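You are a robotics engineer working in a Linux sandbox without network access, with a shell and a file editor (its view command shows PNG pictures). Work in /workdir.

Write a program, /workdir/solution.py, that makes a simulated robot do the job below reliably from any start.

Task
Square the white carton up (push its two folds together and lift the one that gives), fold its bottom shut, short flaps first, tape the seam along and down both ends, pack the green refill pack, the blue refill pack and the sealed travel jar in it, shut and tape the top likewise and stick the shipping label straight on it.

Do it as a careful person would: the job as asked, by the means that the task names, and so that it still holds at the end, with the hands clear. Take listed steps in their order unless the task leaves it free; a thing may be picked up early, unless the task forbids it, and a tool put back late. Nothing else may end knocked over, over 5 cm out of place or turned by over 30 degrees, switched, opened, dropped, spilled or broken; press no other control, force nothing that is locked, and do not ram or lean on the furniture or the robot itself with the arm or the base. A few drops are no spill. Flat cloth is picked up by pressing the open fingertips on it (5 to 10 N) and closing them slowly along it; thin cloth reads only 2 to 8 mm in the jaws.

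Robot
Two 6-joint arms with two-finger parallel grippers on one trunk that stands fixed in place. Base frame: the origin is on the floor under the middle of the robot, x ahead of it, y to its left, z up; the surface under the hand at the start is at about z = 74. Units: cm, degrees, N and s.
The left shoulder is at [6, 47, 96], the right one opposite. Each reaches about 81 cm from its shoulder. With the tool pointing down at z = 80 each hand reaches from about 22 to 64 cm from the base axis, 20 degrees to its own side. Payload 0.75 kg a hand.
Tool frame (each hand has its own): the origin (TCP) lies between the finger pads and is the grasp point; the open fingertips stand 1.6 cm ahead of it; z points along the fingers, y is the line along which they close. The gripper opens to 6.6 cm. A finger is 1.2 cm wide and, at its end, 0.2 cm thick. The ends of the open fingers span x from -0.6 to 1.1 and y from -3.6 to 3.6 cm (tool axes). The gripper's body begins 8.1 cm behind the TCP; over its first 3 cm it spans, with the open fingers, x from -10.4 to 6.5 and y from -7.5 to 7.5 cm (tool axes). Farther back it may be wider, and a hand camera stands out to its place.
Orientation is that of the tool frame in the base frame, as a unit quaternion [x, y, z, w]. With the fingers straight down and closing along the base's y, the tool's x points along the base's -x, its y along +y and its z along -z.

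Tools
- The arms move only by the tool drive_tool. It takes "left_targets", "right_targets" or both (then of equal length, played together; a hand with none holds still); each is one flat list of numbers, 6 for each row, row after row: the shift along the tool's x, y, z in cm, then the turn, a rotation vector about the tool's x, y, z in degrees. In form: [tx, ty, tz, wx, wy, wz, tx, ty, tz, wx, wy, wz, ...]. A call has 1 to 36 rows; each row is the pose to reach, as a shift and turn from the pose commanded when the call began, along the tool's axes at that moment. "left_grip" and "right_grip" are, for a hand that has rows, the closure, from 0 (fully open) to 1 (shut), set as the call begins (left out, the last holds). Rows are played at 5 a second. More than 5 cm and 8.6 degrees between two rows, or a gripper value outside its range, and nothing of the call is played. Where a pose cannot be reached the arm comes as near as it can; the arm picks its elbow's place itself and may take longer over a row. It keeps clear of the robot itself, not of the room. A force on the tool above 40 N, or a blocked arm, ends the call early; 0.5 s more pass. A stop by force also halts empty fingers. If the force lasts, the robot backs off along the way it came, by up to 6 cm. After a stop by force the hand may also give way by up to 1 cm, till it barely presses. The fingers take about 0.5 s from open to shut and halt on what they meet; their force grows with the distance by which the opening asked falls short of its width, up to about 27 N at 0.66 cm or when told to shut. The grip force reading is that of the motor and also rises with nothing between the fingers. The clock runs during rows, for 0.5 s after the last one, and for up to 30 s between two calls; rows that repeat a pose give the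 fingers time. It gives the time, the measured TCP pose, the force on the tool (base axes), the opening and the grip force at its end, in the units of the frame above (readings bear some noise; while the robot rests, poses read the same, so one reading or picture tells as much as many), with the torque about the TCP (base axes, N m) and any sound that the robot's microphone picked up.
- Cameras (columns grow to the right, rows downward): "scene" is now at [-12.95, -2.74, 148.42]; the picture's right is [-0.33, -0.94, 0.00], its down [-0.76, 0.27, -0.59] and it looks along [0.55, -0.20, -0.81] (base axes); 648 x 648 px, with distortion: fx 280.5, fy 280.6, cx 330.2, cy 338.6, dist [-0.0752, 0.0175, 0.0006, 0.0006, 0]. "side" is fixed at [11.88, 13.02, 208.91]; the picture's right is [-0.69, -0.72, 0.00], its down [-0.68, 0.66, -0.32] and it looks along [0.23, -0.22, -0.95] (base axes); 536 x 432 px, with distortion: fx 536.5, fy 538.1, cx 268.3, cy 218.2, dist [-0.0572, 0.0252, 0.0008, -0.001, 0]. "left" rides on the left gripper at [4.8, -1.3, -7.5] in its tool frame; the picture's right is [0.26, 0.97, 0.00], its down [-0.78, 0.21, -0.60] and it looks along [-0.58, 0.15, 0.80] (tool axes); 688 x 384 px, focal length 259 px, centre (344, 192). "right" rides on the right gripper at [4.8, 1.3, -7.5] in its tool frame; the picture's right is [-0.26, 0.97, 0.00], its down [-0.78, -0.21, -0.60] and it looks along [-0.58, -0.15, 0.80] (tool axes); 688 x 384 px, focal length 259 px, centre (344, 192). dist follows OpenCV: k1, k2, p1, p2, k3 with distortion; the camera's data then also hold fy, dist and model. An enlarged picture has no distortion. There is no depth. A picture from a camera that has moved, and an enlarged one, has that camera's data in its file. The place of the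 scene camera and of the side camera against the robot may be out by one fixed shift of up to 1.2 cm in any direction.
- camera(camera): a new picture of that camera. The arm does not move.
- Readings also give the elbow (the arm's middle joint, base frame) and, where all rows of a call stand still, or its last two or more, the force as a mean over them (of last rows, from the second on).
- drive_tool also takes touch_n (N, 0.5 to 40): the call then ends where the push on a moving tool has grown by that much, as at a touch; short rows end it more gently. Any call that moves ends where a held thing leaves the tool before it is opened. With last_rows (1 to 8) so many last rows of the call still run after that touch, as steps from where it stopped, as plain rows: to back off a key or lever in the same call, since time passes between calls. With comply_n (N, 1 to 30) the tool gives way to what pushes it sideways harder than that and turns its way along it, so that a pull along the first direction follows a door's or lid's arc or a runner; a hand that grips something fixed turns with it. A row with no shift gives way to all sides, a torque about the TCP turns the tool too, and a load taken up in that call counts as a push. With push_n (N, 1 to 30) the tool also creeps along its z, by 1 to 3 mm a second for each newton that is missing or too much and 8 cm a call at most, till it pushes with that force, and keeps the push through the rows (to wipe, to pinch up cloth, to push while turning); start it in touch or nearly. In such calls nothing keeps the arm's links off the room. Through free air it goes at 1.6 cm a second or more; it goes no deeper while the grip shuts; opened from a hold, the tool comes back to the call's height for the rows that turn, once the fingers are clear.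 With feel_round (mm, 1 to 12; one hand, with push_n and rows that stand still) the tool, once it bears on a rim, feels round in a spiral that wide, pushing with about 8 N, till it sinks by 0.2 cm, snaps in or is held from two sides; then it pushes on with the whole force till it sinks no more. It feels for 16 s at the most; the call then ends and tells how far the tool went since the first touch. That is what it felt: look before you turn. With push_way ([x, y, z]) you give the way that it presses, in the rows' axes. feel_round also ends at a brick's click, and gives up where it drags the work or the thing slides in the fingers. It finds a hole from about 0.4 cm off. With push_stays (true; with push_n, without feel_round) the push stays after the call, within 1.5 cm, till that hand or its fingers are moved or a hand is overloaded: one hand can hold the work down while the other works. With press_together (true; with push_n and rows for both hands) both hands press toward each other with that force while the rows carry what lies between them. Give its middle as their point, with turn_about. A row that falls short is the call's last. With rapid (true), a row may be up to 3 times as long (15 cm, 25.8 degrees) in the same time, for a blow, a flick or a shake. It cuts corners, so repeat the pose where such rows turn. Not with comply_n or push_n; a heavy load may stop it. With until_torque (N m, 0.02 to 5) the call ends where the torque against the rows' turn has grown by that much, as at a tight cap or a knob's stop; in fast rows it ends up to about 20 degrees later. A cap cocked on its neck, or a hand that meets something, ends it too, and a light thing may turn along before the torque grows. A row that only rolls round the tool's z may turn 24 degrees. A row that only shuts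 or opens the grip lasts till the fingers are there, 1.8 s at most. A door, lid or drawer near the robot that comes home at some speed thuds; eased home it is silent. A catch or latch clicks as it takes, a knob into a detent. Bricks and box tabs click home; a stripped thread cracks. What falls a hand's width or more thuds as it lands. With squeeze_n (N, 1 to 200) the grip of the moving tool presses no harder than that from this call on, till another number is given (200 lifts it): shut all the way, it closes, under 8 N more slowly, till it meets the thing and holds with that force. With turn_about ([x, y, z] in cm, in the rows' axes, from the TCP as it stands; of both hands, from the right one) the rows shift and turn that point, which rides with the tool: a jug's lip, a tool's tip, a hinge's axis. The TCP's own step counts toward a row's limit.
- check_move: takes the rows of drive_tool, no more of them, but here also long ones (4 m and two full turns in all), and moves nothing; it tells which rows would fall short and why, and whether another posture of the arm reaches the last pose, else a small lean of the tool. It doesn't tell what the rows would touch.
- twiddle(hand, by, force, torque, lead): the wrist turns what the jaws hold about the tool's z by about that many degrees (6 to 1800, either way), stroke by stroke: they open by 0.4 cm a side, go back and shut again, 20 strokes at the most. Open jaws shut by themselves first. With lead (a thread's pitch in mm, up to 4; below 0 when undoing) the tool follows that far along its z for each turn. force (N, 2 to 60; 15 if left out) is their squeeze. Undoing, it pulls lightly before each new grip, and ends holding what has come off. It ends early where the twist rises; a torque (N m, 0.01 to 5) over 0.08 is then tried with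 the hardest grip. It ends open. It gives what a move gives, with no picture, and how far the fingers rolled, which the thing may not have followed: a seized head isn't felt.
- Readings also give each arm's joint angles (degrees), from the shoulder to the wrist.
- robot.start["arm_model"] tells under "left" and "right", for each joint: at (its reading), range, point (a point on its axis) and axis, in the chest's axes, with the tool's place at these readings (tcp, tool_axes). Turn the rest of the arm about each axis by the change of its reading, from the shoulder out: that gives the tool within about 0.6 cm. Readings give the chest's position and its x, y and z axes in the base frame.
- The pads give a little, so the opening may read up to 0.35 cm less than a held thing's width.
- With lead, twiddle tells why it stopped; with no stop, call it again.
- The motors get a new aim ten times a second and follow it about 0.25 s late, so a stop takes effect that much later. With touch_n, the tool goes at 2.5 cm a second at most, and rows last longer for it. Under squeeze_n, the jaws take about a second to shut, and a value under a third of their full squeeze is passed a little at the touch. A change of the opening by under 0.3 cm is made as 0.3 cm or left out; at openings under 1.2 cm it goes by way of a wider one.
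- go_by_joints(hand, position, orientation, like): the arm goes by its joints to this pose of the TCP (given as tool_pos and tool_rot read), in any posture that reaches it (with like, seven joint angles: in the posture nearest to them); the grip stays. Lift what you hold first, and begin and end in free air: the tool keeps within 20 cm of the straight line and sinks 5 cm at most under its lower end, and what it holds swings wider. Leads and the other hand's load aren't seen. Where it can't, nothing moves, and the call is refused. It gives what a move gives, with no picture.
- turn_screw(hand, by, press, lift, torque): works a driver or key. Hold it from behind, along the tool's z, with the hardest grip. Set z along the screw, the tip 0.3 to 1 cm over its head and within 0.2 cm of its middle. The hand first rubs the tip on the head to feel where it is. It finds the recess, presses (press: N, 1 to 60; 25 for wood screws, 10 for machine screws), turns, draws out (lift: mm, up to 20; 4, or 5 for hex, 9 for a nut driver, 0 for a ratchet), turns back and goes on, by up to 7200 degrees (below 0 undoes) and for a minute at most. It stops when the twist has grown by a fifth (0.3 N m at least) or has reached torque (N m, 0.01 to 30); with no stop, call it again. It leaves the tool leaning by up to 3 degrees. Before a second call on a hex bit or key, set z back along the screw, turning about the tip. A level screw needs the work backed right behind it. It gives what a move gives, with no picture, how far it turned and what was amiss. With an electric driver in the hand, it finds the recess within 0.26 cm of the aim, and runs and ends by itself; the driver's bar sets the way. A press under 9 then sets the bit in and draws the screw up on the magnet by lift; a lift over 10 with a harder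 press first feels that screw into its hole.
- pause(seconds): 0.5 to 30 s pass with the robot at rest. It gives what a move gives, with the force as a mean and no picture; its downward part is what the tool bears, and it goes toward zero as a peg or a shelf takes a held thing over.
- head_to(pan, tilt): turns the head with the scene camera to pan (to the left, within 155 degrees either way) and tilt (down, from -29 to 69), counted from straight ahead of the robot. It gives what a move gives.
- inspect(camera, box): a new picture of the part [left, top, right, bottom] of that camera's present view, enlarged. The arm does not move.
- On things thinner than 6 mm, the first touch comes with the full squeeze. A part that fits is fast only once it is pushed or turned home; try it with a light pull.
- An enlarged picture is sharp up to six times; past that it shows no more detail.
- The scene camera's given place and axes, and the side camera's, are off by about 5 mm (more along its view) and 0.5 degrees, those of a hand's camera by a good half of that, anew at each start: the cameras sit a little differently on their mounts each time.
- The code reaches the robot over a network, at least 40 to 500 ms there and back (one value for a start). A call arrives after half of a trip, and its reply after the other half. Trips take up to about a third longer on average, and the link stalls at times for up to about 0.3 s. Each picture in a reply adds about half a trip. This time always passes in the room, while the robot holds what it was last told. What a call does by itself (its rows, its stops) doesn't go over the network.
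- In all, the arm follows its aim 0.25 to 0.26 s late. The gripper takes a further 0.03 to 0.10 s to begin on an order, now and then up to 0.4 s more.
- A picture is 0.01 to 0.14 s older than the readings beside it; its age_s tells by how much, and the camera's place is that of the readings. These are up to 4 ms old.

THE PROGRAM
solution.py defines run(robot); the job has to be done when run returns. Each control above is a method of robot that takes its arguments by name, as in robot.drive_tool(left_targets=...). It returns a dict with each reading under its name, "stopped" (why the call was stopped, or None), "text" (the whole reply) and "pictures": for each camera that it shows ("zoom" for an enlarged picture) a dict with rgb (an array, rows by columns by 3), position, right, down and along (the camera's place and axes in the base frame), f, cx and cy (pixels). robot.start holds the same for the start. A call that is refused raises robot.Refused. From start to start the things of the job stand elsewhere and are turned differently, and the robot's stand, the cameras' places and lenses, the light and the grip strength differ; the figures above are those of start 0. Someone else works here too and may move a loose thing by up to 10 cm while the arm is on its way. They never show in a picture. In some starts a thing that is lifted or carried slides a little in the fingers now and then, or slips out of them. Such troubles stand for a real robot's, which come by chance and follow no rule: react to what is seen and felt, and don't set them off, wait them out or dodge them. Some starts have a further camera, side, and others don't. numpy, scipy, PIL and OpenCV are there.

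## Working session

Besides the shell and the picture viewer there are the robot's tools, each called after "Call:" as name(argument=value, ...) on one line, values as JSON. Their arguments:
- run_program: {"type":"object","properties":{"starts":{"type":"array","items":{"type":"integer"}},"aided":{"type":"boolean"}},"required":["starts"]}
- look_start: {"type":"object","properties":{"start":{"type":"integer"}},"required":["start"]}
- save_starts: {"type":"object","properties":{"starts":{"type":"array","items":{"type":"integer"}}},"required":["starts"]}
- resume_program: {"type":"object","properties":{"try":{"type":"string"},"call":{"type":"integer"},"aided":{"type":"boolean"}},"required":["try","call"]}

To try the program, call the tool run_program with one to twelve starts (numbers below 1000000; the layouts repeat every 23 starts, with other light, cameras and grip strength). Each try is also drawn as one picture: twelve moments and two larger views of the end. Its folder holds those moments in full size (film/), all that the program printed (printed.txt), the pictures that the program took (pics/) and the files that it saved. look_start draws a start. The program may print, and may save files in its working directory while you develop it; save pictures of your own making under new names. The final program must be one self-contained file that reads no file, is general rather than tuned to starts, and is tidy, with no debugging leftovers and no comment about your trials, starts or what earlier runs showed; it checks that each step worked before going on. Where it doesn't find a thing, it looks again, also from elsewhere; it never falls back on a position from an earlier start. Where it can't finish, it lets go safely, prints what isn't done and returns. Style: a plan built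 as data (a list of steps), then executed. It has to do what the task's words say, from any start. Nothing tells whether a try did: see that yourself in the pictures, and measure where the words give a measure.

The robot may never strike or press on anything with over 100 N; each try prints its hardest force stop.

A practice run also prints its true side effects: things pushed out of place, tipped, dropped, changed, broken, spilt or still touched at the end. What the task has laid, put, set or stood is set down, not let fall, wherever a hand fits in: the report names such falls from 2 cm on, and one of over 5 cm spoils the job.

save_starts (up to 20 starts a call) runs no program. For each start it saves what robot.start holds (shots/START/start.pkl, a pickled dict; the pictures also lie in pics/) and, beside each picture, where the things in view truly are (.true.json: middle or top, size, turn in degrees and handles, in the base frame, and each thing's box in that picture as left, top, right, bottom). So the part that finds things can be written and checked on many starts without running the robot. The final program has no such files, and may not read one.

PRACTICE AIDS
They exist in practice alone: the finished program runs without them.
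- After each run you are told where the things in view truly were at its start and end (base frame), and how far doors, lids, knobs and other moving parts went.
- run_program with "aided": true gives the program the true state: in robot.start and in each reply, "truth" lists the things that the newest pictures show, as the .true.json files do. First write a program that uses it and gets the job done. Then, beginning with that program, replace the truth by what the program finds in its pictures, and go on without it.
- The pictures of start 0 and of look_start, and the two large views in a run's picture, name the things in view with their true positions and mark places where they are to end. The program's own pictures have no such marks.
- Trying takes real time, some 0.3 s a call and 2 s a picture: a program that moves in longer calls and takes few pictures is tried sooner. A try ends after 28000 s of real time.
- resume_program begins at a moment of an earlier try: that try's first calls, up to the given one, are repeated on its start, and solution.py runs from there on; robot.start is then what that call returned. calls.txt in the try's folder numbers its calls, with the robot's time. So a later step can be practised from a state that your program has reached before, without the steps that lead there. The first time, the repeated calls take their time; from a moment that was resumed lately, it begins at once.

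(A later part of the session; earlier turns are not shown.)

```bash
cd /workdir; sed -n 521,979p src/f_job.py
```

```text
        if norm(self.gun_miss(key)) > 1.4:
            raise Trouble('the roller does not get to its place')
        self.unloaded = self.hold

    def reach_wall(self):
        """Carry the gun over the left hand to the left end wall."""
        way = self.gun_way((14, 15, 38), (-9, 15.5, 40), (-15.5, 9, 35), (-16, 2, 26), (-15, -3, 17))
        self.driver.line(self.right, way, step=2.5, turn=4, rest=3)
        self.see_roller()
        self.lead_gun([(-14.5, -6.5, 14)], X + Y + Z, step=1.5, rest=2)
        self.centre_roller((-13.7, -6.5, 14))

    def tape_left_wall(self):
        """Lean the roller on the wall, as hard as the gun bears in the jaws, and roll up it onto the top."""
        self.lead_gun([(x, -6.5, 14 + 1.4 * (-13.5 - x)) for x in (-12, -11, -10, -9, -8, -7)], Y)
        for z, lean in (-5.5, 6), (-4, 9), (-2.5, 13), (-1, 17):
            self.see_drift()
            self.lead_gun([(-7, z, lean)], Y + Z, step=0.5)
        self.lead_gun([(-7, 0, 18)], Y + Z, step=0.5)
        for z in 0.8, 1.3, 1.7, 2.1, 2.5:
            self.lead_gun([(-7, z, 18)], Y, step=0.25, rest=3)
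            if self.see_drift()[0] > -9.6:
                return
        raise Trouble('the roller does not get onto the carton')

    def roll(self, xs):
        """Press the roller on the top and roll it along the seam."""
        right = self.right
        for x in xs:
            self.trim[2] = spot(right.aim @ self.hold)[2] - self.top[2, 3] - 1.3
            self.lead_gun([(x, 1.3, lean_at(x))], X + Y, rest=2, **right.pushing(-Z, 11))
            if abs(self.gun_miss((x, 1.3))[2]) > 3.5:
                raise Trouble('the roller has left the carton')

    def lift_roller(self):
        self.driver.nudge(self.right, 3 * Z, step=0.7)
        self.take_drift(self.unloaded)
        self.trim *= Y
        x = spot(inverse(self.top) @ self.right.pose @ self.hold)[0]
        self.lead_gun([(x, 2.8, lean_at(x))], X + Y + Z)

    def tape_top(self):
        """Roll along the seam; where the roller has strayed or the tape has not followed, set it down anew."""
        driver, left, right = self.driver, self.left, self.right
        holding = True
        self.press(right, 11, 0.7 * X)
        for _ in range(12):
            laid, (x, across, _) = self.see_seam(), self.see_roller()
            if laid > 8 and x > 9.6:
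                return
            if laid < x - 3.2 or abs(across) > 0.65:
                self.lift_roller()
                start = max(min(laid - 0.5, x), -9.3)
                x = max(start, -8.3)
                self.centre_roller((x, 2.6, lean_at(x)))
                self.lead_gun([(x, 1.2, lean_at(x))], Y, step=0.4)
                self.press(right, 11, 0.9 * X)
                self.see_roller()
                self.roll([start, start + 1, start + 2])
            else:
                if holding:
                    self.press(right, 11)
                    driver.line(left, [shift(9 * Z) @ left.aim, self.top @ shift(0, -6, 4) @ NEAR_FLAP[0, 0]], step=1.5)
                    holding = False
                self.roll(np.linspace(x, 10.3 if x > 3 else x + 6, 5)[1:])
        raise Trouble('the tape does not take on the seam')

    def roll_on_wall(self, keys):
        """Press the roller on the right end wall, and lead it through these heights and leans."""
        right = self.right
        for z, lean in keys:
            self.trim[0] = spot(inverse(self.top) @ right.aim @ self.hold)[0] - 13
            self.lead_gun([(13, z, lean)], Y + Z, step=0.5, rest=2, **right.pushing(-self.top[:3, 0], 8))

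    def tape_right_wall(self):
        """Roll down the wall against the left hand, and tip the blade onto the tape."""
        driver, left, right = self.driver, self.left, self.right
        stop = driver.choose(left, self.top @ LEFT_STOP, ['carton'])
        driver.travel(left, stop[0], OPEN)
        driver.settle(left, stop[0], 0.3)
        driver.line(left, left.lag @ stop[1:], step=0.8)
        self.press(left, 12, 0.5 * X)
        self.take_drift(self.unloaded)
        self.trim *= Y
        self.lead_gun([(11.3, 1.5, 38), (12.7, 1.7, 45)], Y)
        self.see_roller()
        self.lead_gun([(14.2, 1.2, 65), (14.5, -1, 85)], X + Y + Z)
        self.see_taped((3, 3, 10))
        self.centre_roller((14.2, -2.6, 85))
        self.lead_gun([(13.3, -2.6, 85), (12.5, -2.6, 85)], Y)
        driver.line(right, right.aim, rest=8, **right.pushing(-self.top[:3, 0], 8))
        for depths in (-2.5, -1.7), (-3, -4.5), (-5.8, -7):
            if self.see_roller()[0] < 11.6:
                raise Trouble('the roller does not bear on the end wall')
            self.roll_on_wall([(z, 85) for z in depths])
        for lean in 70, 55, 47, 42, 37:
            driver.heard = ''
            self.roll_on_wall([(-7, lean)])
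            if 'snap' in driver.heard and lean < 55:
                break
        self.trim *= Y + Z
        self.lead_gun([(16, -6.5, 45), (20, -2, 35)], Y)
        driver.line(left, [shift(-1.5 * self.top[:3, 0] + 5 * Z) @ left.aim, shift(4 * Z) @ stop[0]])
        driver.park(left)

    def put_gun_back(self):
        """Set its nose on the table and lay it down, while it turns in the jaws."""
        driver, arm = self.driver, self.right
        self.see_held_gun(0.4)
        hand, home = inverse(self.hold), self.gun_home
        way = driver.choose(arm, [[home @ spin(Y, rise, (1.4, 0, -GUN_HEIGHT)) @ shift(spot(hand) - GUN_GRIP) @ gun_hold(pitch)
                                   for rise, pitch in zip(np.linspace(66, 0, 7), np.linspace(self.pitch, tilt - 90, 7))]
                                  for tilt in (20, 10, 30)], ['gun'])
        driver.travel(arm, shift(5 * Z) @ way[0], upright=True, step=3, turn=5)
        driver.line(arm, [*way[:-1], shift(0.4 * Z) @ way[-1]], step=1, turn=4, rest=3)
        self.release_gun(home)
        self.drag_gun(home)

    def check_tape(self):
        """Look at the seam from above, and at each end wall with a hand."""
        driver = self.driver
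        self.see_taped()
        laid, depths = self.see_seam(), []
        for arm in driver.arms:
            driver.travel(arm, driver.choose(arm, self.top @ wall_view(-arm.side))[0], OPEN)
            depths.append(self.see_wall_tape(arm))
            driver.park(arm)
        if laid < 10 or min(depths) < 3:
            raise Trouble('the tape does not run along the seam and down both ends')

    # ---- packing

    def turn_over(self):
        """Take the carton by its end walls between both hands, and roll it onto its bottom where it can be packed."""
        driver = self.driver
        if self.top[2, 3] < ON_BOTTOM + 1:
            return self.see_standing()
        goal = self.standing_place(ON_BOTTOM, [
            (self.left, [[packed(name, end, z) @ packing_holds(name)[0] for name, end, z in (
                ('blue pack', -1, 0), ('blue pack', -1, 12), ('jar', 0, 22), ('blue pack', 1, 0))]]),
            (self.left, NEAR_PINCH), (self.right, FLARE[:, [0, -1]]),
            *[(arm, shift(0, 0, ON_FLAPS - ON_BOTTOM) @ end_press(-arm.side, 1)[:, -2:]) for arm in driver.arms]], -3)
        for _ in range(4):
            self.see_taped()
            tops = [between(self.top, shift(0, 0, ON_FLAPS - ON_BOTTOM) @ goal, share) for share in (0, 0, 0, 0.3, 0.7, 1, 1, 1)]
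            options = [{arm: tops @ end_press(-arm.side, way) for arm in driver.arms} for way in (1, -1)]
            option = max(options, key=lambda option: min(driver.merit(arm, ways, ['carton'], 4).max() for arm, ways in option.items()))
            ways = {arm: driver.choose(arm, ways, ['carton'], 4) for arm, ways in option.items()}
            for arm, way in ways.items():
                driver.travel(arm, way[0], 4)
                driver.settle(arm, way[0], 0.3)
            if not self.see_taped():
                break
        driver.lines({arm: way[1] for arm, way in ways.items()}, step=0.8, rest=3)
        driver.lines({arm: way[2:-2] for arm, way in ways.items()}, step=1, turn=5, rest=3)
        hover = goal @ shift(0, 0, 6.4 + 3 - WALL)
        for _ in range(3):
            seen = self.see_carried(hover)
            if self.quality < 0.3 or strides(seen, hover, 1, 4) < 1:
                break
            mends = [hover @ spin(X, share * turn_of(inverse(hover) @ seen)[0]) @ inverse(seen) for share in (0, 0.3, 0.6, 1)]
            mend = max(mends, key=lambda mend: min(0, *(arm.ease(mend @ arm.aim) for arm in ways)))
            driver.lines({arm: mend @ arm.aim for arm in ways}, step=1, turn=4, rest=3)
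        driver.lines({arm: shift(-6.4 * Z) @ arm.aim for arm in ways}, step=1, rest=3)
        driver.lines({arm: shift(0.7 * Z) @ arm.aim @ shift(-4.1 * Z) for arm in ways}, step=0.8)
        self.flaps = np.zeros(4)
        self.set_standing(goal)
        for arm in driver.arms:
            self.clear_away(arm)
        self.see_standing(give=(20, 20, 30, 30))

    def spread_flap(self):
        """Bend the far flap outward, to make room for the hand's camera."""
        driver, left, right = self.driver, self.left, self.right
        for _ in range(5):
            pinch, flare = self.top @ NEAR_PINCH[0], self.top @ FLARE[0]
            driver.travel(left, pinch[0], 5)
            driver.travel(right, flare[0], 0)
            if self.see_standing(give=(0, 0, 0, 0)):
                continue
            driver.line(left, pinch[1], step=1.5)
            driver.grip(left, 0)
            driver.line(right, flare[1:], step=0.8, rest=3)
            driver.line(right, [flare[3], shift(5 * Z) @ flare[2]])
            driver.line(left, [pinch[1], pinch[0]], 5, step=1.2)
            self.flaps[3] = -30
            self.set_standing(self.top)
            for arm in right, left:
                driver.park(arm)
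            self.see_standing(give=(0, 0, 20, 35))
            if self.spread:
                return
        raise Trouble('the far flap does not stay spread')

    def pick_for_packing(self, name, end):
        """Pick one of the goods up; tells the hand's pose, in the carton's axes, at which it is to be let go."""
        driver, arm, grasps = self.driver, self.left, packing_holds(name)
        for _ in range(5):
            ways = [[shift(z * Z) @ self.goods[name] @ grasp for z in (0, 8)] + [self.top @ packed(name, end, 12) @ grasps[0]]
                    for grasp in grasps]
            if driver.merit(arm, ways, [name, 'carton']).max() < 0.3 and self.stow(name):
                continue
            grasp = inverse(self.goods[name]) @ driver.choose(arm, ways, [name, 'carton'])[0]
            if self.take(arm, name, grasp):
                return packed(name, end) @ grasps[0] @ inverse(grasp) @ inverse(self.hold)
            driver.park(arm)
            self.see_item(name)
        raise Trouble(f'the {name} could not be picked up')

    def peek(self):
        """Bring the left hand's camera over the open carton."""
        self.driver.travel(self.left, self.top @ PEEK, OPEN)
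        self.see_standing(give=(0, 0, 0, 0))

    def between_packs(self):
        """The x in the middle of the room that the two packs leave."""
        self.peek()
        packs = [self.see_packed(name, end) for name, end in (('green pack', -1), ('blue pack', 1))]
        return 0 if any(pack is None for pack in packs) else np.mean([spot(pack)[0] for pack in packs])

    def lower(self, place):
        """Lower what the left hand holds onto the carton's floor; where it lands on something, step aside."""
        driver, arm = self.driver, self.left
        for aside in 0, -0.9, 0.9, -1.8, 1.8:
            goal = self.top @ shift(aside * X) @ place
            for z in 6, 2:
                driver.line(arm, shift(spot(arm.lag) * (X + Y) + z * Z) @ goal, step=1.2)
                driver.settle(arm, shift(z * Z) @ goal, 0.25, X + Y)
            driver.nudge(arm, -3 * Z, step=0.5)
            if spot(arm.pose - goal)[2] < 1.6:
                return goal
            driver.nudge(arm, 6 * Z, step=1)
        raise Trouble(f'the {arm.thing} does not get down into the carton')

    def pack(self, name, end):
        """Set one of the goods down in the carton, at its left (-1) or right (1) end or between the others (0)."""
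        driver, arm = self.driver, self.left
        if name not in driver.blocks:
            self.peek()
            if self.see_inside(name):
                return
            driver.park(arm)
            self.see_item(name)
        aside, back = shift(0 if end else self.between_packs(), 0, 0), shift(4 * min(end, 0) * X)
        place = aside @ self.pick_for_packing(name, end)
        for _ in range(4):
            driver.travel(arm, self.top @ shift(22 * Z) @ back @ place, upright=True, step=3)
            if not self.see_standing(give=(0, 0, 0, 0)):
                break
        driver.line(arm, arm.lag @ shift(17 * Z) @ self.top @ place, step=1.2)
        driver.settle(arm, shift(17 * Z) @ self.top @ place, 0.25, X + Y)
        goal = self.lower(place)
        driver.grip(arm, OPEN)
        arm.unload()
        driver.line(arm, [shift(z * Z) @ goal for z in (4, 14)], step=1.5)
        driver.line(arm, self.top @ [shift(19 * Z) @ back @ place, PEEK])
        if self.see_packed(name, end) is None and not self.see_inside(name):
            raise Trouble(f'the {name} is not in the carton')

    # ---- the label

    def labelling_place(self):
        """Chooses how the hand is swung on the label; gives the place at which the carton lets it work so."""
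        driver, best = self.driver, None
        places = self.grid(ON_BOTTOM, np.arange(-25, -3, 1.5), range(-110, -44, 5))
        for swing in range(0, 61, 10):
            approach = self.label @ label_approach(swing)
            hand = self.left.balls(approach, 3).reshape(-1, 4)
            reach = driver.merit(self.left, approach[None], ['label', 'feeder', 'carton'], 3)[0]

            def merit(places):
                gaps = [box_gap((place @ shift(0, 0, -WALL), vec(END, SIDE, WALL) + 0.5), hand).min() for place in places]
                return np.minimum(np.minimum(self.standing_room(places), gaps), reach)

            place = self.station(places, merit, [
                (self.left, [LABEL_SPOT @ label_laying(swing)[[0, -2]]]), (self.right, on_top(1)),
                *[(arm, end_hold(-arm.side)[:, :1]) for arm in driver.arms]],
                self.top, self.top)
            rating = min(self.margin, 1.5) + (place is self.top) - swing / 100
            if best is None or rating > best[0]:
                best = rating, swing, place
            if rating > 1.7:
                break
        self.swing = best[1]
        self.margin = best[0]
        return best[2]

    def slide_carton(self, goal, has_moved):
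        """Take the carton by its end walls between both hands, and slide it to a new place."""
        driver = self.driver
        ways = {arm: driver.choose(arm, np.hstack([self.top @ end_hold(-arm.side), goal @ end_hold(-arm.side)[:, ::-1]]), ['carton'], 5)
                for arm in driver.arms}
        for arm, way in ways.items():
            driver.travel(arm, way[0], 5)
            driver.settle(arm, way[0], 0.3)
        if not has_moved():
            driver.lines({arm: arm.lag @ way[1] for arm, way in ways.items()}, step=0.8, rest=3)
            driver.lines({arm: shift(0.6 * Z + spot(arm.lag) * X) @ way[2] for arm, way in ways.items()}, step=0.8, turn=3, rest=3)
            driver.lines({arm: way[3] for arm, way in ways.items()}, step=1)
            self.set_standing(goal)
        for arm in driver.arms:
            driver.park(arm)
        has_moved()

    def take_label(self):
        """Pinch the end that juts out of the feeder, and peel the label off."""
        driver, arm = self.driver, self.left
        self.see_taped()
        for _ in range(6):
            self.see_label()
            goal = self.labelling_place()
            if goal is not self.top:
                self.slide_carton(goal, self.see_taped)
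                continue
            approach = self.label @ label_approach(self.swing)
            driver.travel(arm, approach[0], 3)
            driver.settle(arm, approach[0], 0.15)
            driver.line(arm, arm.lag @ approach[1], step=0.8)
            driver.settle(arm, approach[1], 0.15)
            driver.grip(arm, 0)
            driver.line(arm, self.label @ [label_pinch(self.swing, x, z) for x, z in ((0.3, 2), (0.8, 4), (1.5, 7), (1.5, 14))], step=0.7)
            arm.load = placed(inverse(label_pinch(self.swing, pitch=-12)), box_balls(LABEL))
            del driver.blocks['label']
            driver.travel(arm, self.top @ LABEL_SPOT @ label_pinch(self.swing, 2, 11), step=2)
            arm.unload()
            if self.locate(self.features(spot(self.label), 12), LABEL_MODEL, self.label, (3, 3, 15))[1] < 0.6:
                return
        raise Trouble('the label could not be taken')

    def lay_label(self):
        """Turn the hanging label straight, and lay it down."""
        driver, arm = self.driver, self.left
        for _ in range(4):
            if not self.see_taped():
                break
            driver.line(arm, self.top @ LABEL_SPOT @ label_pinch(self.swing, 2, 11))
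        place, way = self.top @ LABEL_SPOT, label_laying(self.swing)
        driver.settle(arm, place @ way[0], 0.2)
        for _ in range(4):
            hanging = shift(spot(arm.pose - place @ way[0]) * Z) @ self.top @ LABEL_SPOT @ shift(2, 0, 8.5)
            seen = self.see_held_label(hanging)
            if self.quality < 0.3 or strides(seen, hanging, 0.4, 1.2) < 1:
                break
            place = hanging @ inverse(seen) @ shift(spot(arm.pose - place @ way[0]) * (X + Y)) @ place
            driver.line(arm, hanging @ inverse(seen) @ arm.aim, turn=3, rest=3)
        for pose in place @ way[1:-1]:
            driver.line(arm, shift(spot(arm.lag) * vec(1, 1, 0.6)) @ pose, step=0.5)

    def dab(self, x):
        """Press on the label with both fingertips of the right hand."""
        driver, arm, place = self.driver, self.right, self.top @ LABEL_SPOT
        above, on = driver.choose(arm, either(place @ [dabbing(x, z) for z in (3.5, 0)]), ['carton'], 4)
        driver.travel(arm, above, 4)
        driver.line(arm, shift(spot(arm.lag) * (X + Y)) @ on, step=0.8)
        self.press(arm, 9)

    def press_label(self):
        """Let go of the label while the right hand holds it, and press it on all along."""
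        driver, left, right = self.driver, self.left, self.right
        self.dab(2)
        driver.grip(left, 1.2)
        driver.nudge(left, self.top[:3, :3] @ (-5.5, 0, 0), step=0.6)
        driver.nudge(left, self.top[:3, :3] @ (-6, 0, 5), step=1)
        driver.park(left)
        for x in 4.3, 0, -2.2, -4.3:
            driver.nudge(right, 4 * Z)
            self.dab(x)
        self.clear_away(right)
        self.see_taped()
        place = self.top @ LABEL_SPOT
        self.stuck = self.find('label on the carton', STUCK_LABEL_MODEL, place, [(3, 3, 20)], 0.4)
        if strides(place, self.stuck, 2.5, 5) > 1:
            raise Trouble('the label is not straight')

    # ---- getting out of trouble

    def withdraw(self, arm):
        """Lift a hand off its work, put back what it holds, and park it."""
        driver, thing = self.driver, arm.thing
        if thing is None or arm.gap < 1.2:
            arm.unload()
            driver.grip(arm, max(arm.gap, 3))
        inward = unit((arm.shoulder - spot(arm.aim)) * (X + Y))
        lifts = np.array([shift(10 * Z + reach * inward) @ arm.aim for reach in (0, 3, 6, 10)])
        if arm.pose[2, 3] < ON_FLAPS + 10 or arm.thing == 'gun':
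            driver.line(arm, lifts[np.argmax(np.minimum(arm.ease(lifts), 0))], step=1)
        if arm.thing == 'gun':
            self.put_gun_back()
        elif arm.thing:
            self.set_down(arm, self.goods[thing])
        driver.park(arm)
        with suppress(Trouble):
            if thing == 'gun':
                self.see_gun()
            elif thing:
                self.see_item(thing)

    def recover(self):
        """Bring both hands to rest and look at the carton anew; tells whether the hands are at rest."""
        busy = [self.right, self.left]
        for arm in busy * 2:
            with suppress(*self.troubles):
                if arm in busy:
                    self.withdraw(arm)
                    busy.remove(arm)
        with suppress(*self.troubles):
            if 'unseen' not in self.driver.blocks:
                self.see_carton()
        return not busy


# ---------------------------------------------------------------- the plan
# Each step is what it does and its actions. After a trouble the hands let go, and the step begins anew.

def shutting(end):
    return [(f'fold the short flaps of the {end}', [(Job.fold_short_flaps,)]),
            (f'shut and tape the {end}', [(Job.shut_long_flaps,), (Job.take_gun,), (Job.reach_wall,), (Job.tape_left_wall,),
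                                          (Job.tape_top,), (Job.tape_right_wall,), (Job.put_gun_back,), (Job.check_tape,)])]


PLAN = [('find the things', [(Job.survey,)]),
        ('make room for the carton', [(Job.clear_goods,), (Job.clear_gun,)]),
        ('square the carton up', [(Job.square_up,)]),
        ('stand it with its bottom up', [(Job.stand_up,)]),
        *shutting('bottom'),
        ('turn it over', [(Job.turn_over,)]),
        ('spread its far flap', [(Job.spread_flap,)]),
        ('pack the green refill pack', [(Job.pack, 'green pack', -1)]),
        ('pack the blue refill pack', [(Job.pack, 'blue pack', 1)]),
        ('pack the travel jar', [(Job.pack, 'jar', 0)]),
        *shutting('top'),
        ('stick the label on', [(Job.take_label,), (Job.lay_label,), (Job.press_label,)])]
TRIES = 4


def carry_out(job, title, actions):
    """Tells whether the step was done."""
    for _ in range(TRIES):
        try:
            for action, *arguments in actions:
                action(job, *arguments)
            return True
        except job.troubles as trouble:
            print(f'Could not {title}: {trouble}.')
            if not job.recover():
                break
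    return False


def execute(job, plan):
    for number, (title, actions) in enumerate(plan):
        if not carry_out(job, title, actions):
            print('Not done:', '; '.join(title for title, _ in plan[number:]))
            return
    print('The carton is packed, taped and labelled.')


def run(robot):
    execute(Job(robot), PLAN)
```

```bash
cd /workdir; cat src/d_model.py src/e_sight.py src/e_ways.py
```

```text
# ---------------------------------------------------------------- the things

END, SIDE = 11.175, 7.675          # from the carton's middle to the middle of its end and side walls
WALL, FLAP, CARD = 6.05, 7.6, 0.35  # half the walls' height, the flaps' length, the card's thickness
ON_FLAPS, ON_BOTTOM = TABLE + 2 * WALL + FLAP, TABLE + 2 * WALL + CARD / 2
GOODS = {'green pack': vec(5.75, 2.6, 2), 'blue pack': vec(5.75, 2.6, 2), 'jar': vec(2.8, 2.8, 5.1)}
FEEDER, LABEL = vec(6, 6, 3.7), vec(5.7, 3.8, 0)

# The gun's axes: x runs from the handle to the nose, y toward the roll; the origin is in the roller.
GUN_GRIP, GUN_HEIGHT = vec(-22.7, 3.8, 0), 2.9
GUN_BALLS = np.array([(x, 3.8, 0, 2) for x in (-28.5, -25, -21.5, -18)] + [(0, 0, z, 1.4) for z in (-1.6, 1.6)]
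                     + [(-10.55 + 2.8 * cos(a), 6.2 + 2.8 * sin(a), 0, 3.1) for a in range(0, 360, 60)] + [(-4, 2, 0, 3)])


def tube_balls(shears):
    """Balls along the rims of the lying carton, from the middle of the wall that it lies on."""
    return np.array([(x + up * 2 * SIDE * cos(shear), y, 0.5 + up * 2 * SIDE * sin(shear), 0.3)
                     for shear, x, y, up in product(shears, np.linspace(-END, END, 5), (-13.6, -7, 0, 7, 13.6),
                                                    (0, 0.33, 0.67, 1))])


def box_balls(half, middle=(0, 0, 0)):
    """Small balls all over a box."""
    grid = product(*[np.linspace(-h, h, 2 + int(h / 2.5)) for h in half])
    return np.array([(*(np.array(point) + middle), 0.3) for point in grid])


def placed(pose, balls):
    points = carry(pose, balls[:, :3])
    return np.concatenate([points, np.broadcast_to(balls[:, 3:], points.shape[:-1] + (1,))], -1)


def pack_model(colour):
    return np.concatenate([outline(rectangle(*GOODS['green pack'])),
                           patch((-5.4, -4, -2.3), (-2.2, -1.2, 1.2, 2.2), 2, colour, 2),
                           patch((-1.4, 0.5, 3, 5.4), (-2.3, 0, 2.3), 2, LIGHT)])


GOODS_COLOURS = {'green pack': GREEN, 'blue pack': BLUE, 'jar': YELLOW}
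GOODS_MODELS = {
    'green pack': pack_model(GREEN), 'blue pack': pack_model(BLUE),
    'jar': np.concatenate([ring(0, 0, 5.1, 0.4, YELLOW, 2), ring(0, 0, 5.1, 1.05, YELLOW, 2), ring(0, 0, 5.1, 1.3, EDGE),
                           ring(0, 0, 5.1, 1.8, TAN), ring(0, 0, 5.1, 2.85, EDGE, 0.5)])}
LABEL_MODEL = np.concatenate([outline(rectangle(*LABEL)), patch(np.linspace(-5.3, 5.3, 8), (-3.5, 3.5), 0, LIGHT, 1.5),
                              patch(np.linspace(-3, 6.4, 8), (-4.5, 4.5), 0, DARK, 1.5),
                              patch([6.4], (-3, -1, 1, 3), 0, DARK, 1.5)])
HANGING_LABEL = [(-5.5, 0.65), (-2.15, -1.05), (3.7, -5.9)]
HANGING_LABEL_MODEL = outline([(x, s * LABEL[1], z) for s in (1, -1) for x, z in HANGING_LABEL[::s]])
STUCK_LABEL_MODEL = np.concatenate([outline(rectangle(*LABEL)), patch(np.linspace(-5.2, 5.2, 8), (-3.4,), 0, LIGHT),
                                    patch(np.linspace(-4.2, 4.2, 8), (-1.8, 0, 1.8), 0, BUSY, 0.5)])
SHUT_MODEL = np.concatenate([outline(rectangle(END + 0.1, SIDE + 0.15, 0.15)),
                             *[stroke((x, -SIDE, 0), (x, -SIDE, -11), 10) for x in (-END - 0.15, END + 0.15)]])
SEAM_TAPE = patch(np.linspace(-10.5, 10.5, 22), np.linspace(-2.2, 2.2, 12), 0.2, TAN).reshape(22, 12, 8)
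WALL_TAPE = probes([[(END + 0.2, y, -z) for y in (-1, 0, 1)] for z in np.arange(0.5, 9, 0.25)], TAN)
TAPED_MODEL = np.concatenate([
    SHUT_MODEL, outline(rectangle(END + 0.2, 2.4, 0.2)),
    patch(np.linspace(-10.8, 10.8, 14), (-1.8, 1.8), 0.2, TAN), patch((-12, 12), (-1.5, 0, 1.5), 0.2, TAN, -2),
    patch(np.linspace(-10.8, 10.8, 14), (-3.1, 3.1), 0.2, TAN, -1)])
LYING_GUN_MODEL = np.concatenate([
    ring(-10.55, 6.2, 2.5, 5.4, EDGE), ring(-10.55, 6.2, 2.5, 3.7, EDGE), ring(-10.55, 6.2, 2.5, 4.6, TAN),
    ring(-10.55, 6.2, 2.5, 2.6, BLUE), ring(0, 0, 2.7, 1.2, EDGE, 2), ring(0, 0, 2.7, 0.7, DARK, 2),
    patch(np.linspace(-29, -17.5, 10), (3.2, 4.4), 1.5, BLUE, 1.5),
    patch(np.linspace(-29, -19, 8), (1.8, 7.2), 1.5, BLUE, -1)])
HELD_GUN_MODEL = np.concatenate([
    outline([(x, y, -3.1) for x, y in ((-17.55, 2.25), (-17.55, 7.75), (-7.2, 7.9), (0.7, 1), (0.1, -0.2), (-4.35, 1))]),
    ring(-10.25, 6.35, -2.55, 5.45, EDGE, 1.5, (22, 160)), ring(-10.25, 6.35, -2.55, 3.7, EDGE, 1, (30, 152)),
    ring(-10.25, 6.35, 2.5, 5.45, EDGE, 1, (100, 170)), ring(-10.25, 6.35, 0, 5.45, TAN, 1, (110, 170)),
    ring(-10.25, 6.35, -2.55, 4.6, TAN, 0.7, (30, 152)), patch((-21, -20, -19), (3.4, 4.2), -1.5, BLUE)])


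def carton_panels(shear, upper, lower):
    """The corner and the two sides of each wall and flap, about the carton's middle.

    `upper` and `lower` are the angles of the left, right, near and far flap at each end.
    """
    along = 11 * X + np.zeros(np.shape(shear) + (3,))
    across = 7.5 * np.stack([cos(shear), sin(shear), 0 * shear], -1)
    panels = []
    for k, (middle, half) in enumerate(((-along, across), (along, -across), (-across, -along), (across, along))):
        out = np.cross(Z, unit(half))
        middle, reach = middle + out * CARD / 2, WALL - 0.4 * (k < 2)
        panels.append((middle - half - reach * Z, 2 * half, 2 * reach * Z + 0 * half))
        half = half - 0.3 * unit(half)
        for up, angles in ((Z, upper), (-Z, lower)):
            angle = np.asarray(angles)[..., k, None]
            panels.append((middle - half + reach * up, 2 * half, FLAP * (up * cos(angle) - out * sin(angle))))
    return np.moveaxis(np.array(panels), (0, 1), (-3, -2))


def carton_layout():
    """The carton's probes: on which panel each lies, where, along which of its sides, its kind and weight."""
    rows = []
    for panel in range(12):
        count, wall = (7 if panel < 6 else 10), panel % 3 == 0
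        for s in (np.arange(count) + 0.5) / count:
            rows += [] if wall else [(panel, s, 0, 1, EDGE, 0.6), (panel, s, 1, 1, EDGE, 1.2)]
        for t in (np.arange(7 if wall else 4) + 0.5) / (7 if wall else 4):
            rows += [(panel, s, t, 2, EDGE, 1) for s in ((0,) if wall else (0, 1))]
        rows += [(panel, s, t, 1, BUSY, -0.7) for s in (0.2, 0.4, 0.6, 0.8) for t in (0.33, 0.67)]
    return np.array(rows)


CARTON_LAYOUT = carton_layout()


def carton_model(panels, layout=CARTON_LAYOUT):
    own = panels[..., layout[:, 0].astype(int), :, :]
    points = own[..., 0, :] + layout[:, 1:2] * own[..., 1, :] + layout[:, 2:3] * own[..., 2, :]
    return probes(points, layout[:, 4], layout[:, 5], unit(np.where(layout[:, 3:4] == 1, own[..., 1, :], own[..., 2, :])))


def in_view(points, eye, panels):
    """Whether no panel stands between the eye and each point."""
    rays = unit(eye - points)[:, None, :, None] + np.zeros((len(panels), 1, 1))
    sides = np.broadcast_to(np.swapaxes(panels[:, 1:], 1, 2), rays.shape[:-1] + (2,))
    offsets = (points[:, None] - panels[:, 0])[..., None]
    s, t, distance = np.moveaxis(np.linalg.solve(np.concatenate([sides, -rays], -1), offsets)[..., 0], -1, 0)
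    return ~((np.abs(s - 0.5) < 0.52) & (np.abs(t - 0.5) < 0.52) & (distance > 0.45)).any(1)


# ---------------------------------------------------------------- seeing the things

class Sight:
    """Knows where the things are. Each see_ method looks anew and tells whether the thing has moved."""

    def __init__(self, robot):
        self.driver, self.eye = Driver(robot), Eye(robot)
        self.calibration = Calibration(self.driver, self.eye)
        self.goods, self.shear, self.flaps, self.stands = {}, 2, np.zeros(4), False

    def features(self, point, half=None, hand=None, masked=True):
        """Of the scene camera's picture about a point, or of the picture from a hand."""
        balls = np.concatenate([arm.balls(arm.pose, loaded=False) for arm in self.driver.arms])[:None if masked else 0]
        if hand is None:
            return Features(self.eye.look(point, half), point, balls, self.white)
        view = self.eye.look_from(hand)
        grey = (view.grey > 0.45 * np.percentile(view.grey, 95)) & (np.ptp(view.rgb, axis=2) < 0.25 * view.grey)
        return Features(view, point, balls, np.percentile(view.rgb[grey], 35, axis=0))

    @staticmethod
    def locate(features, model, pose, spread):
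        """Fit a rigid model that lies level, near this pose."""
        z, size = pose[2, 3], norm(model[:, :2]).mean()
        found = features.fit(lambda params: posed(levels(params, z), model),
                             (*spot(pose)[:2], heading(pose)), spread, (1, 1, 50 / size))
        return levels(found, z), features.quality(posed(levels(found, z), model))

    def find(self, name, model, pose, spreads, least):
        """Look for a thing ever more widely about this pose, and then closely where it seems to be."""
        size = norm(model[:, :2]).max()
        for spread in spreads:
            found, quality = self.locate(self.features(spot(pose), max(spread[:2]) + size), model, pose, spread)
            if max(spread[:2]) > 15:
                found, quality = self.locate(self.features(spot(found), 4 + size), model, found, (3, 3, min(15, spread[2])))
            if quality > least:
                return found
        raise Trouble(f'the {name} is not to be seen')

    def see_table(self):
        """The table's colour, which stands for white, and its front and left edge."""
        view = self.eye.look(vec(40, 0, TABLE), 65)
        xs, ys = np.arange(16, 66, 0.2), np.arange(-60, 64, 0.2)
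        rgb = view.at(view.pixel(np.dstack(np.broadcast_arrays(xs, ys[:, None], TABLE))))
        self.white = np.nanmedian(rgb[ys < 30][:, (xs > 32) & (xs < 38)], (0, 1))
        ahead = np.nanpercentile(rgb[ys < 30][:, xs < 38].mean(2), 75, axis=0)
        self.edge = xs[2 + np.argmax(ahead[4:] - ahead[:-4])]
        across = np.nanmedian(rgb[ys > 25][:, xs > self.edge].mean(2), axis=1)
        drops = np.nan_to_num(across[:-5] - across[5:])
        self.side_edge = ys[ys > 25][3 + np.argmax(drops > 0.5 * drops.max())]

    def see_all(self):
        self.see_table()
        blocks, middle = self.driver.blocks, self.edge + 18
        for name, half in GOODS.items():
            self.goods.setdefault(name, level(middle, 10, TABLE + half[2], 0))
            self.see_item(name, (24, 32))
        self.set_label(self.find('label', LABEL_MODEL, level(middle + 10, 8, TABLE + 7.5, 0), [(20, 22, 45)], 0.6))
        self.gun = level(middle + 15, -62, TABLE + GUN_HEIGHT, 0)
        self.see_gun((24, 24, 45))
        self.gun_home = self.gun
        self.flat = level(middle, -18, TABLE, -80)
        self.see_lying((18, 18, 32))
        far = carry(self.flat, [(-END, 14, 0), (26, 14, 0)])
        front = max(min(far[:, 0].max() + 1, 62), self.edge + 38)
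        blocks['leaflet'] = [(shift(front, far[:, 1].mean(), TABLE) @ spin(Y, 15) @ shift(15, 0, 14), vec(15, 26, 14))]
        blocks.pop('unseen', None)

    def set_label(self, label):
        self.label = label
        self.driver.blocks.update(feeder=[(label @ shift(2.6, 0, -3.8), FEEDER)], label=[(label, LABEL - 0.7)])

    def see_label(self):
        old = self.label
        self.set_label(self.find('label', LABEL_MODEL, old, [(12, 12, 30)], 0.6))
        return strides(old, self.label, 0.6, 5) > 1

    def see_held_label(self, label):
        """Where the label is that should hang at this pose, reckoned as if it lay flat."""
        tip = carry(label, -4.2 * X)

        def model(params):
            tilts = screw(0 * params[..., :3], params[..., [3, 4, 2]] * (X + Y))
            return posed(levels(params, tip[2]) @ tilts @ shift(4.2 * X), HANGING_LABEL_MODEL)

        features = self.features(carry(label, -2 * Z), 11)
        found = features.fit(model, (*tip[:2], heading(label), 0, 0), (2, 2, 20, 5, 6), (1, 1, 7, 14, 7))
        self.quality = features.quality(model(found))
        return levels(found, tip[2]) @ shift(4.2 * X)

    def set_item(self, name, pose):
        self.goods[name] = pose
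        self.driver.blocks[name] = [(pose, GOODS[name])]

    def see_item(self, name, reach=(12, 12)):
        old, turn = self.goods[name], 0 if name == 'jar' else 180
        self.set_item(name, self.find(name, GOODS_MODELS[name], old, [(*reach, turn), (35, 40, turn)], 0.55))
        return strides(old, self.goods[name], 0.5, 6) > 1

    def see_item_from(self, arm, name):
        """Tells whether the item lies under the hand."""
        old = self.goods[name]
        new, self.quality = self.locate(self.features(spot(old), hand=arm), GOODS_MODELS[name], old,
                                        (2, 2, 0 if name == 'jar' else 15))
        if self.quality > 0.42:
            self.set_item(name, new)
        return self.quality > 0.42

    def see_packed(self, name, end):
        """Where one of the goods is in the carton, in its axes, as the left hand sees it; None if it isn't at this end."""
        old = self.top @ level(7 * end, 1.5, GOODS[name][2] - 11.6, 90)
        new, self.quality = self.locate(self.features(spot(old), hand=self.driver.left), GOODS_MODELS[name], old,
                                        (3, 3, 0 if name == 'jar' else 180))
        return inverse(self.top) @ new if self.quality > 0.42 else None

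    def see_inside(self, name):
        """Whether the left hand sees the colour of one of the goods anywhere in the carton."""
        floor = patch(np.arange(-10, 10, 0.5), np.arange(-7, 7, 0.5), -8, GOODS_COLOURS[name])
        return self.features(carry(self.top, -8 * Z), hand=self.driver.left).values(posed(self.top, floor)).sum() > 10

    def set_gun(self, gun):
        self.gun = gun
        self.driver.blocks['gun'] = [(gun @ shift(-8, 5, 0), vec(9.6, 6.7, GUN_HEIGHT)),
                                     (gun @ shift(-23.5, 3.8, 0), vec(6, 1.8, 1.8))]

    def see_gun(self, spread=(12, 12, 40)):
        self.set_gun(self.find('tape gun', LYING_GUN_MODEL, self.gun, [spread, (30, 30, 60), (30, 45, 180)], 0.5))

    def see_gun_from(self, arm):
        """Tells whether the gun lies under the hand."""
        new, self.quality = self.locate(self.features(carry(self.gun, (-14, 5, 0)), hand=arm), LYING_GUN_MODEL,
                                        self.gun, (2.5, 2.5, 6))
        if self.quality > 0.42:
            self.set_gun(new)
        return self.quality > 0.42

    def set_hold(self, hold):
        self.hold = hold
        self.driver.right.load = placed(hold, GUN_BALLS)

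    def see_held_gun(self, slip):
        """Finds how the gun sits in the right hand; `slip` is how far it may have slid there.

        Its distance from the camera is that at which its handle lies between the jaws.
        """
        arm = self.driver.right
        gun, grip = arm.pose @ self.hold, spot(inverse(self.hold)) * (X + Z) + GUN_GRIP * Y
        middle = carry(gun, (-10, 5, -2.5))
        features = self.features(middle, 16, masked=False)
        sight = frame(middle, middle - features.view.eye, gun[:3, 0])
        ray = sight[:3, 2] @ gun[:3, :3]
        trust = ray / vec(slip, 0.4, slip) ** 2

        def moved(params):
            poses = sight @ screw(params[..., :3] * (X + Y), params[..., [3, 4, 2]]) @ inverse(sight) @ gun
            depth = (spot(inverse(poses) @ arm.pose) - grip) @ trust / (ray @ trust)
            poses[..., :3, 3] += depth[..., None] * sight[:3, 2]
            return poses

        found = np.zeros(5)
        for spread in (4.5, 4.5, 15, 12, 7), (0.5, 0.5, 2, 4, 4):
            found = features.fit(lambda params: posed(moved(params), HELD_GUN_MODEL), found, spread, (1, 1, 8, 12, 15))
        self.quality = features.quality(posed(moved(found), HELD_GUN_MODEL))
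        if self.quality < 0.4:
            raise Trouble('the tape gun is not to be seen in the hand')
        self.set_hold(inverse(arm.pose) @ moved(found))

    def fit_carton(self, features, shape, start, spread, steps):
        """Fit the carton; shape(parameters) gives its pose and its panels."""
        for _ in range(2):
            pose, panels = shape(np.asarray(start, float))
            shown = in_view(carton_model(panels)[:, :3], carry(inverse(pose), features.view.eye), panels)

            def model(params, layout=CARTON_LAYOUT[shown]):
                poses, panels = shape(params)
                return posed(poses, carton_model(panels, layout))

            start = features.fit(model, start, spread, steps)
            spread = np.minimum(spread, np.asarray(steps) * 1.5)
        return start, features.quality(model(start))

    def set_lying(self, flat, shear):
        self.flat, self.shear, self.stands = flat, shear, False
        lean, height = SIDE * cos(shear), SIDE * sin(shear) + CARD / 2
        self.driver.blocks['carton'] = [(flat @ shift(lean, 0, height), vec(END + abs(lean) + 0.2, WALL + FLAP, height))]

    @staticmethod
    def lying_shape(params):
        shear = params[..., 3]
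        middle = spin(X, 90 + 0 * shear)
        middle[..., 0, 3], middle[..., 2, 3] = 7.5 * cos(shear), CARD + 7.5 * sin(shear)
        return levels(params, TABLE) @ middle, carton_panels(shear, np.zeros(4), np.zeros(4))

    def see_lying(self, spread=(11, 11, 25), give=0):
        """`give` is by how much the walls' angle may have changed."""
        old, best = self.flat, (None, 0)
        searches = [(self.shear, spread, give, 0.45)] + [(shear, (24, 24, 40), 25, 1) for shear in (10, 45, 85)]
        for k, (shear, spread, give, enough) in enumerate(searches):
            if k < 2:
                features = self.features(carry(old, (SIDE * cos(shear), 0, SIDE * sin(shear))), 18 + max(spread[:2]))
            found = self.fit_carton(features, self.lying_shape, (*spot(old)[:2], heading(old), shear), (*spread, give), (1, 1, 4, 4))
            best = max(best, found, key=lambda fit: fit[1])
            if best[1] > enough:
                break
        found, self.quality = best
        if self.quality < 0.25:
            raise Trouble('the carton is not to be seen')
        self.set_lying(levels(found, TABLE), max(found[3], 2))
        return strides(old, self.flat, 1, 4) > 1

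    @property
    def spread(self):
        return self.flaps[3] < -15

    def set_standing(self, top):
        self.top, self.stands = top, True
        height = FLAP * max(cos(self.flaps).max(), 0.05)
        self.driver.blocks['carton'] = [(top @ shift(0, 0, height - 14), vec(END + 0.5, SIDE + 0.5, 14))]
        if self.spread:
            self.driver.blocks['carton'].append((top @ shift(0, SIDE, 0) @ spin(X, -45) @ shift(0, 0, FLAP / 2), vec(END, 1, FLAP / 2)))

    def standing_shape(self, params):
        lower = np.full(4, 0 if self.top[2, 3] > ON_BOTTOM + 1 else 90)
        return levels(params, self.top[2, 3] - WALL), carton_panels(params[..., 3], np.minimum(params[..., 4:], 120), lower)

    def see_standing(self, spread=(11, 11, 25), give=(30, 30, 30, 30)):
        """`give` is by how much the angles of the left, right, near and far flap may have changed.

        A carton that may have moved by over 5 cm is also looked for more widely.
        """
        old, best = self.top, (None, 0)
        for spread in [spread] + [(16, 16, 45)] * (spread[0] > 5):
            found = self.fit_carton(self.features(carry(old, -3 * Z), 19 + max(spread[:2])), self.standing_shape,
                                    (*spot(old)[:2], heading(old), self.shear, *self.flaps),
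                                    (*spread, 15 * (self.shear != 90), *give), (1, 1, 4, 6, 8, 8, 8, 8))
            best = found if found[1] > best[1] + 0.08 else best
            if best[1] > 0.4:
                break
        found, self.quality = best
        if self.quality < 0.25:
            raise Trouble('the carton is not to be seen')
        self.shear, self.flaps = found[3], np.minimum(found[4:], 120)
        self.set_standing(levels(found, old[2, 3]))
        return strides(old, self.top, 1, 4) > 1

    def tell_stance(self):
        """Whether the carton that was just seen standing rather lies."""
        standing, top = self.quality, self.top
        with suppress(Trouble):
            self.see_lying((16, 16, 45))
        if self.quality < standing + 0.1:
            self.set_standing(top)

    def see_carried(self, axis):
        """The open carton between both hands, near this pose of the line through them; it may have rolled about it."""
        def pose(params):
            return axis @ screw(params[..., [3, 0, 0]] * (X + Y), params[..., [1, 1, 2]] * (X + Z))

        def shape(params):
            return pose(params) @ shift(-3 * Z), carton_panels(90 + 0 * params[..., 0], np.zeros(4), np.full(4, 90))

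        found, self.quality = self.fit_carton(self.features(spot(axis), 24), shape, np.zeros(4), (5, 50, 8, 2), (1, 5, 4, 1))
        return pose(found)

    def see_seam(self):
        """Follows the shut carton while it is taped; tells up to which x the tape lies on the seam."""
        features = self.features(carry(self.top, -2 * Z), 18)
        top, self.quality = self.locate(features, SHUT_MODEL, self.top, (2.2, 2.2, 7))
        if self.quality > 0.47:
            self.set_standing(top)
        return self.tape_end(features, self.top, SEAM_TAPE)[0]

    def see_wall_tape(self, arm):
        """How far down its end wall the tape reaches, as the hand there sees it."""
        wall = self.top @ spin(Z, 180 * (arm.side > 0))
        return -self.tape_end(self.features(carry(wall, (END, 0, -3)), hand=arm, masked=False), wall, WALL_TAPE)[2]

    @staticmethod
    def tape_end(features, pose, rows):
        """The place of the first row of probes in which no tape shows, or of the last row."""
        laid = features.values(posed(pose, rows.reshape(-1, 8))).reshape(len(rows), -1).max(1) > 0.5
        return rows[np.argmin(np.r_[laid[:-1], False]), 0, :3]

    def see_taped(self, spread=(11, 11, 25)):
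        old, top = self.top, self.find('taped carton', TAPED_MODEL, self.top, [spread, (15, 15, 40)], 0.45)
        self.flaps = np.full(4, 90.0)
        self.set_standing(top)
        return strides(old, top, 1, 4) > 1

    def see_carton(self):
        """Looks for the carton in whatever state it was left."""
        if not self.stands:
            return self.see_lying(give=45)
        if self.flaps.min() > 80:
            with suppress(Trouble):
                return self.see_taped()
        return self.see_standing(give=np.r_[60 * (self.flaps[:2] < 89), 60, 60])

# ---------------------------------------------------------------- the ways of the hands
# A way is a list of key poses in the frame of the thing worked on; most come as several ways to choose from.


def holds(name, offsets=(0, 3.5, -3.5), tilts=(0, 20, -20, 40, -40)):
    """Ways to hold one of the goods, in its own axes."""
    depth = GOODS[name][2] - 2.2
    turns, offsets = (range(0, 360, 30), [0]) if name == 'jar' else ((0, 180), offsets)
    return np.array([spin(Z, turn) @ shift(x, 0, depth + 1) @ spin(Y, -tilt) @ tool((0, 0, -1), -Z, Y)
                     for x, tilt, turn in product(offsets, tilts, turns)])


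DRAG = tool((8, 0, 1.3), -Z, X)
STOP = either([tool((x, 0, z), (sin(50), 0, -cos(50)), X) for x, z in ((-10.2, 0.15), (-12.8, 0.15), (-17, 3))], (0, 20, -20))
LIPS, HANGING_LIPS = (np.array([shift(0, -11.3, 2 * SIDE + CARD / 2) @ spin(Z, swing) @ spin(X, -dip) @ frame(0 * Z, Y, up)
                                for swing, up in product((25, 10, 40, -5, 52), (Z, -Z))]) for dip in (15, 5))


def at_fold(x, z, tilt=30):
    """The leading corner of the shut fingertips at this place."""
    return tool((x + 0.6 * cos(tilt), 0, z - 0.6 * sin(tilt)), (-sin(tilt), 0, -cos(tilt)), -Y)


def astride_fold(shear, above=0.0):
    """One fingertip of the open hand on the upper wall, the other behind the right one."""
    x, z = 11 + 15 * cos(shear), 2 * CARD + 15 * sin(shear)
    behind = np.interp(shear, (62, 90, 120, 145), (-1.2, 0.35, 1.9, 3.2))
    return tool((x + behind - 3.0, 0, z - 1.4 + above), (-sin(25), 0, -cos(25)), X)


def short_flap(end, flare=0.0):
    """Ways for the open hand to fold the short flap of one end (-1 left, 1 right) down, and to pinch it."""
    def way(lean):
        tips = [(13.4 + flare, 11), (13.3 + flare, 6), (10.6, 4.6), (9, 3), (7.6, 1), (7.2, -0.8), (7.4, -2.7)]
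        gaps = [OPEN] * len(tips) + [0.8]
        across = vec(end * cos(lean), 0, -sin(lean))
        return [tool(vec(end * x, 0, z) + across * gap / 2, (-end * sin(lean), 0, -cos(lean)), X)
                for (x, z), gap in zip(tips + [(END - 0.5, -2.7)], gaps)]

    leans = (0, 8, 16, 22) if end < 0 else (0,)
    return np.concatenate([either(way(lean)) @ shift(-1.2, 0, 0) for lean in leans])


def astride(tip, out, lean=22):
    """The open hand with one fingertip at this place, the other farther `out` and lower: behind a wall."""
    return tool(vec(*tip) + (out * cos(lean) - Z * sin(lean)) * OPEN / 2, -out * sin(lean) - Z * cos(lean), out)


def far_flap(spread):
    """The way that folds the far flap, from upright or from spread outward."""
    keys = [(15.2, 2.6, 12), (13.8, 2.8, 12), (12, 4.7, 10)] if spread else [(11.3, 6.8, 3)]
    keys += [(9.4, 5.9, 7), (6.5, 5.8, 12), (4.3, 4.8, 17), (2.6, 2.8, 22), (1.6, 0.5, 22)]
    return np.array([[astride((7, y, z), Y, lean) for y, z, lean in keys]])


LEFT_STOP = either([astride((x, 0, z), -X) for x, z in ((-7.5, 6), (-7, 1.2), (-5.3, 1.2), (-5.3, 0.3))])
NEAR_FLAP = np.array([[slanted((3, y, z), 35, 35) for y, z in ((-11.5, 7.3), (-9, 6.7), (-4, 6), (-1.8, 4.8), (-1.3, 2), (-2, -0.8))]])
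NEAR_STOP = np.array([slanted((6, -y, 2.4), 35, 35) for y in (8.6, 7, 6, 7, 8)])
SEAM = np.array([[slanted((3.5, y, z), 26, 29) for y, z in ((-1, 8), (0, 5.2), (1.2, 2.8), (1.5, 1.2), (1.5, 0.5))]])


def end_press(end, way):
    """Ways for a level hand to come up to an end wall, press on it, roll the carton over one way, and let go."""
    keys = [(3, 0, 0), (-1.1, 0, 0), (-1.1, 6, 0), (-1.1, 8, 60), (-1.1, 8, 120), (-1.1, 5, 180), (-1.1, -1.4, 180), (3, -0.7, 180)]
    way = [shift(end * (END + out), 0, z - WALL - 3) @ spin(X, way * roll) @ tool(0 * Z, -end * X, Z) for out, z, roll in keys]
    return np.array([rolled(way, roll + slant) for slant in (0, 20, -20, 35, -35) for roll in (0, 180)])


NEAR_PINCH = np.array([[tool((-1, -SIDE, z), (sin(20), 0, -cos(20)), -Y) for z in (11, 1.5)]])
FLARE = np.array([[tool((1, y, z), (-sin(35), 0, -cos(35)), Y) for y, z in
                   [(5, 11), (5.5, 5.5)] + [(SIDE + 5.7 * sin(a), 5.7 * cos(a) - a / 70) for a in (10, 30, 50, 66, 82)]]])
PEEK = tool((-3, 0, 11), (sin(20), -sin(12), -1), -X)


def packed(name, end, above=0.0):
    """Where one of the goods is let go: a pack leans, so that the hand's rail stays inside the carton."""
    _, width, height = GOODS[name]
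    if not end:
        return level(0, 2.2, height - 11.95 + above, 90)
    return shift(6.6 * end, 0.9, width * sin(27) + height * cos(27) - 11.55 + above) @ spin(Y, -27 * end) @ spin(Z, 90)


def packing_holds(name):
    return holds(name, [1.7], [17])


PITCH = 25
TAPING = [(-15, -3, 15), (-9, -6.5, 9), (-9, 0, 18), (0, 1.4, 27), (11, 1.4, 30), (12.6, 0, 85), (12.6, -7, 85), (13.5, -7, 30)]


def gun_at(x, z, lean):
    """The gun with its roller at this place over the seam, its handle leaning to the right."""
    return frame((x, 0, z), Y, (-cos(lean), 0, sin(lean)))


def lean_at(x):
    """How far the gun leans while it rolls along the top."""
    return np.interp(x, (-8, 0, 3), (20, 26, 32))


def gun_hold(pitch):
    """The hand on the gun's handle, in the gun's axes; at pitch 0 the fingers point to the nose."""
    return frame(GUN_GRIP, (cos(pitch), 0, sin(pitch)), Y)


def wall_view(end):
    """Poses from which a hand's camera sees an end wall between the open fingers."""
    return np.array([[spin(Z, swing, end * END * X) @ tool((end * (END + 7), 0, 1), (-end * sin(lean), 0, -cos(lean)), -end * Y)]
                     for swing, lean in product((0, 15, -15), (20, 35, 5))])


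def end_hold(end):
    """Ways for a slanted hand to come up to an end wall and press on it."""
    return np.concatenate([either([tool((end * (END + out), 0, -4.5), (-end * sin(lean), 0, -cos(lean)), Y) for out in (3, -1.2)])
                           for lean in (55, 40, 70)])


def on_top(end):
    """Ways for a hand to come down on the shut carton near one end."""
    return np.concatenate([either([tool((8.5 * end, 0, z), (-end * sin(lean), 0, -cos(lean)), Y) for z in (4, 0)])
                           for lean in (30, 45, 60)])


LABEL_SPOT = shift(0, 2.9, 0.3)


def label_pinch(swing, x=0.0, z=0.0, pitch=25):
    """The hand on the label's near end, one finger under it; swung, it comes more from the left."""
    return shift(x - 4.2, 0, z) @ spin(Y, pitch) @ spin(Z, -swing) @ tool(0 * Z, X, -Z)


def label_approach(swing):
    return [shift(-back * cos(swing), back * sin(swing), 0) @ label_pinch(swing) for back in (4.5, 0)]


def label_laying(swing):
    """The way that lays the hanging label down about its far end, and draws the finger out from under it."""
    keys = [(2, 8.5), *[(9.9 - 9.8 * cos(a), 9.8 * sin(a)) for a in (36, 25, 14, 4)], (-4.8, 0.6)]
    return np.array([label_pinch(swing, x, z, 30 - 5 * (z > 8)) for x, z in keys])


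def dabbing(x, z):
    return tool((x, 0, z), (-sin(25), 0, -cos(25)), Y)
```

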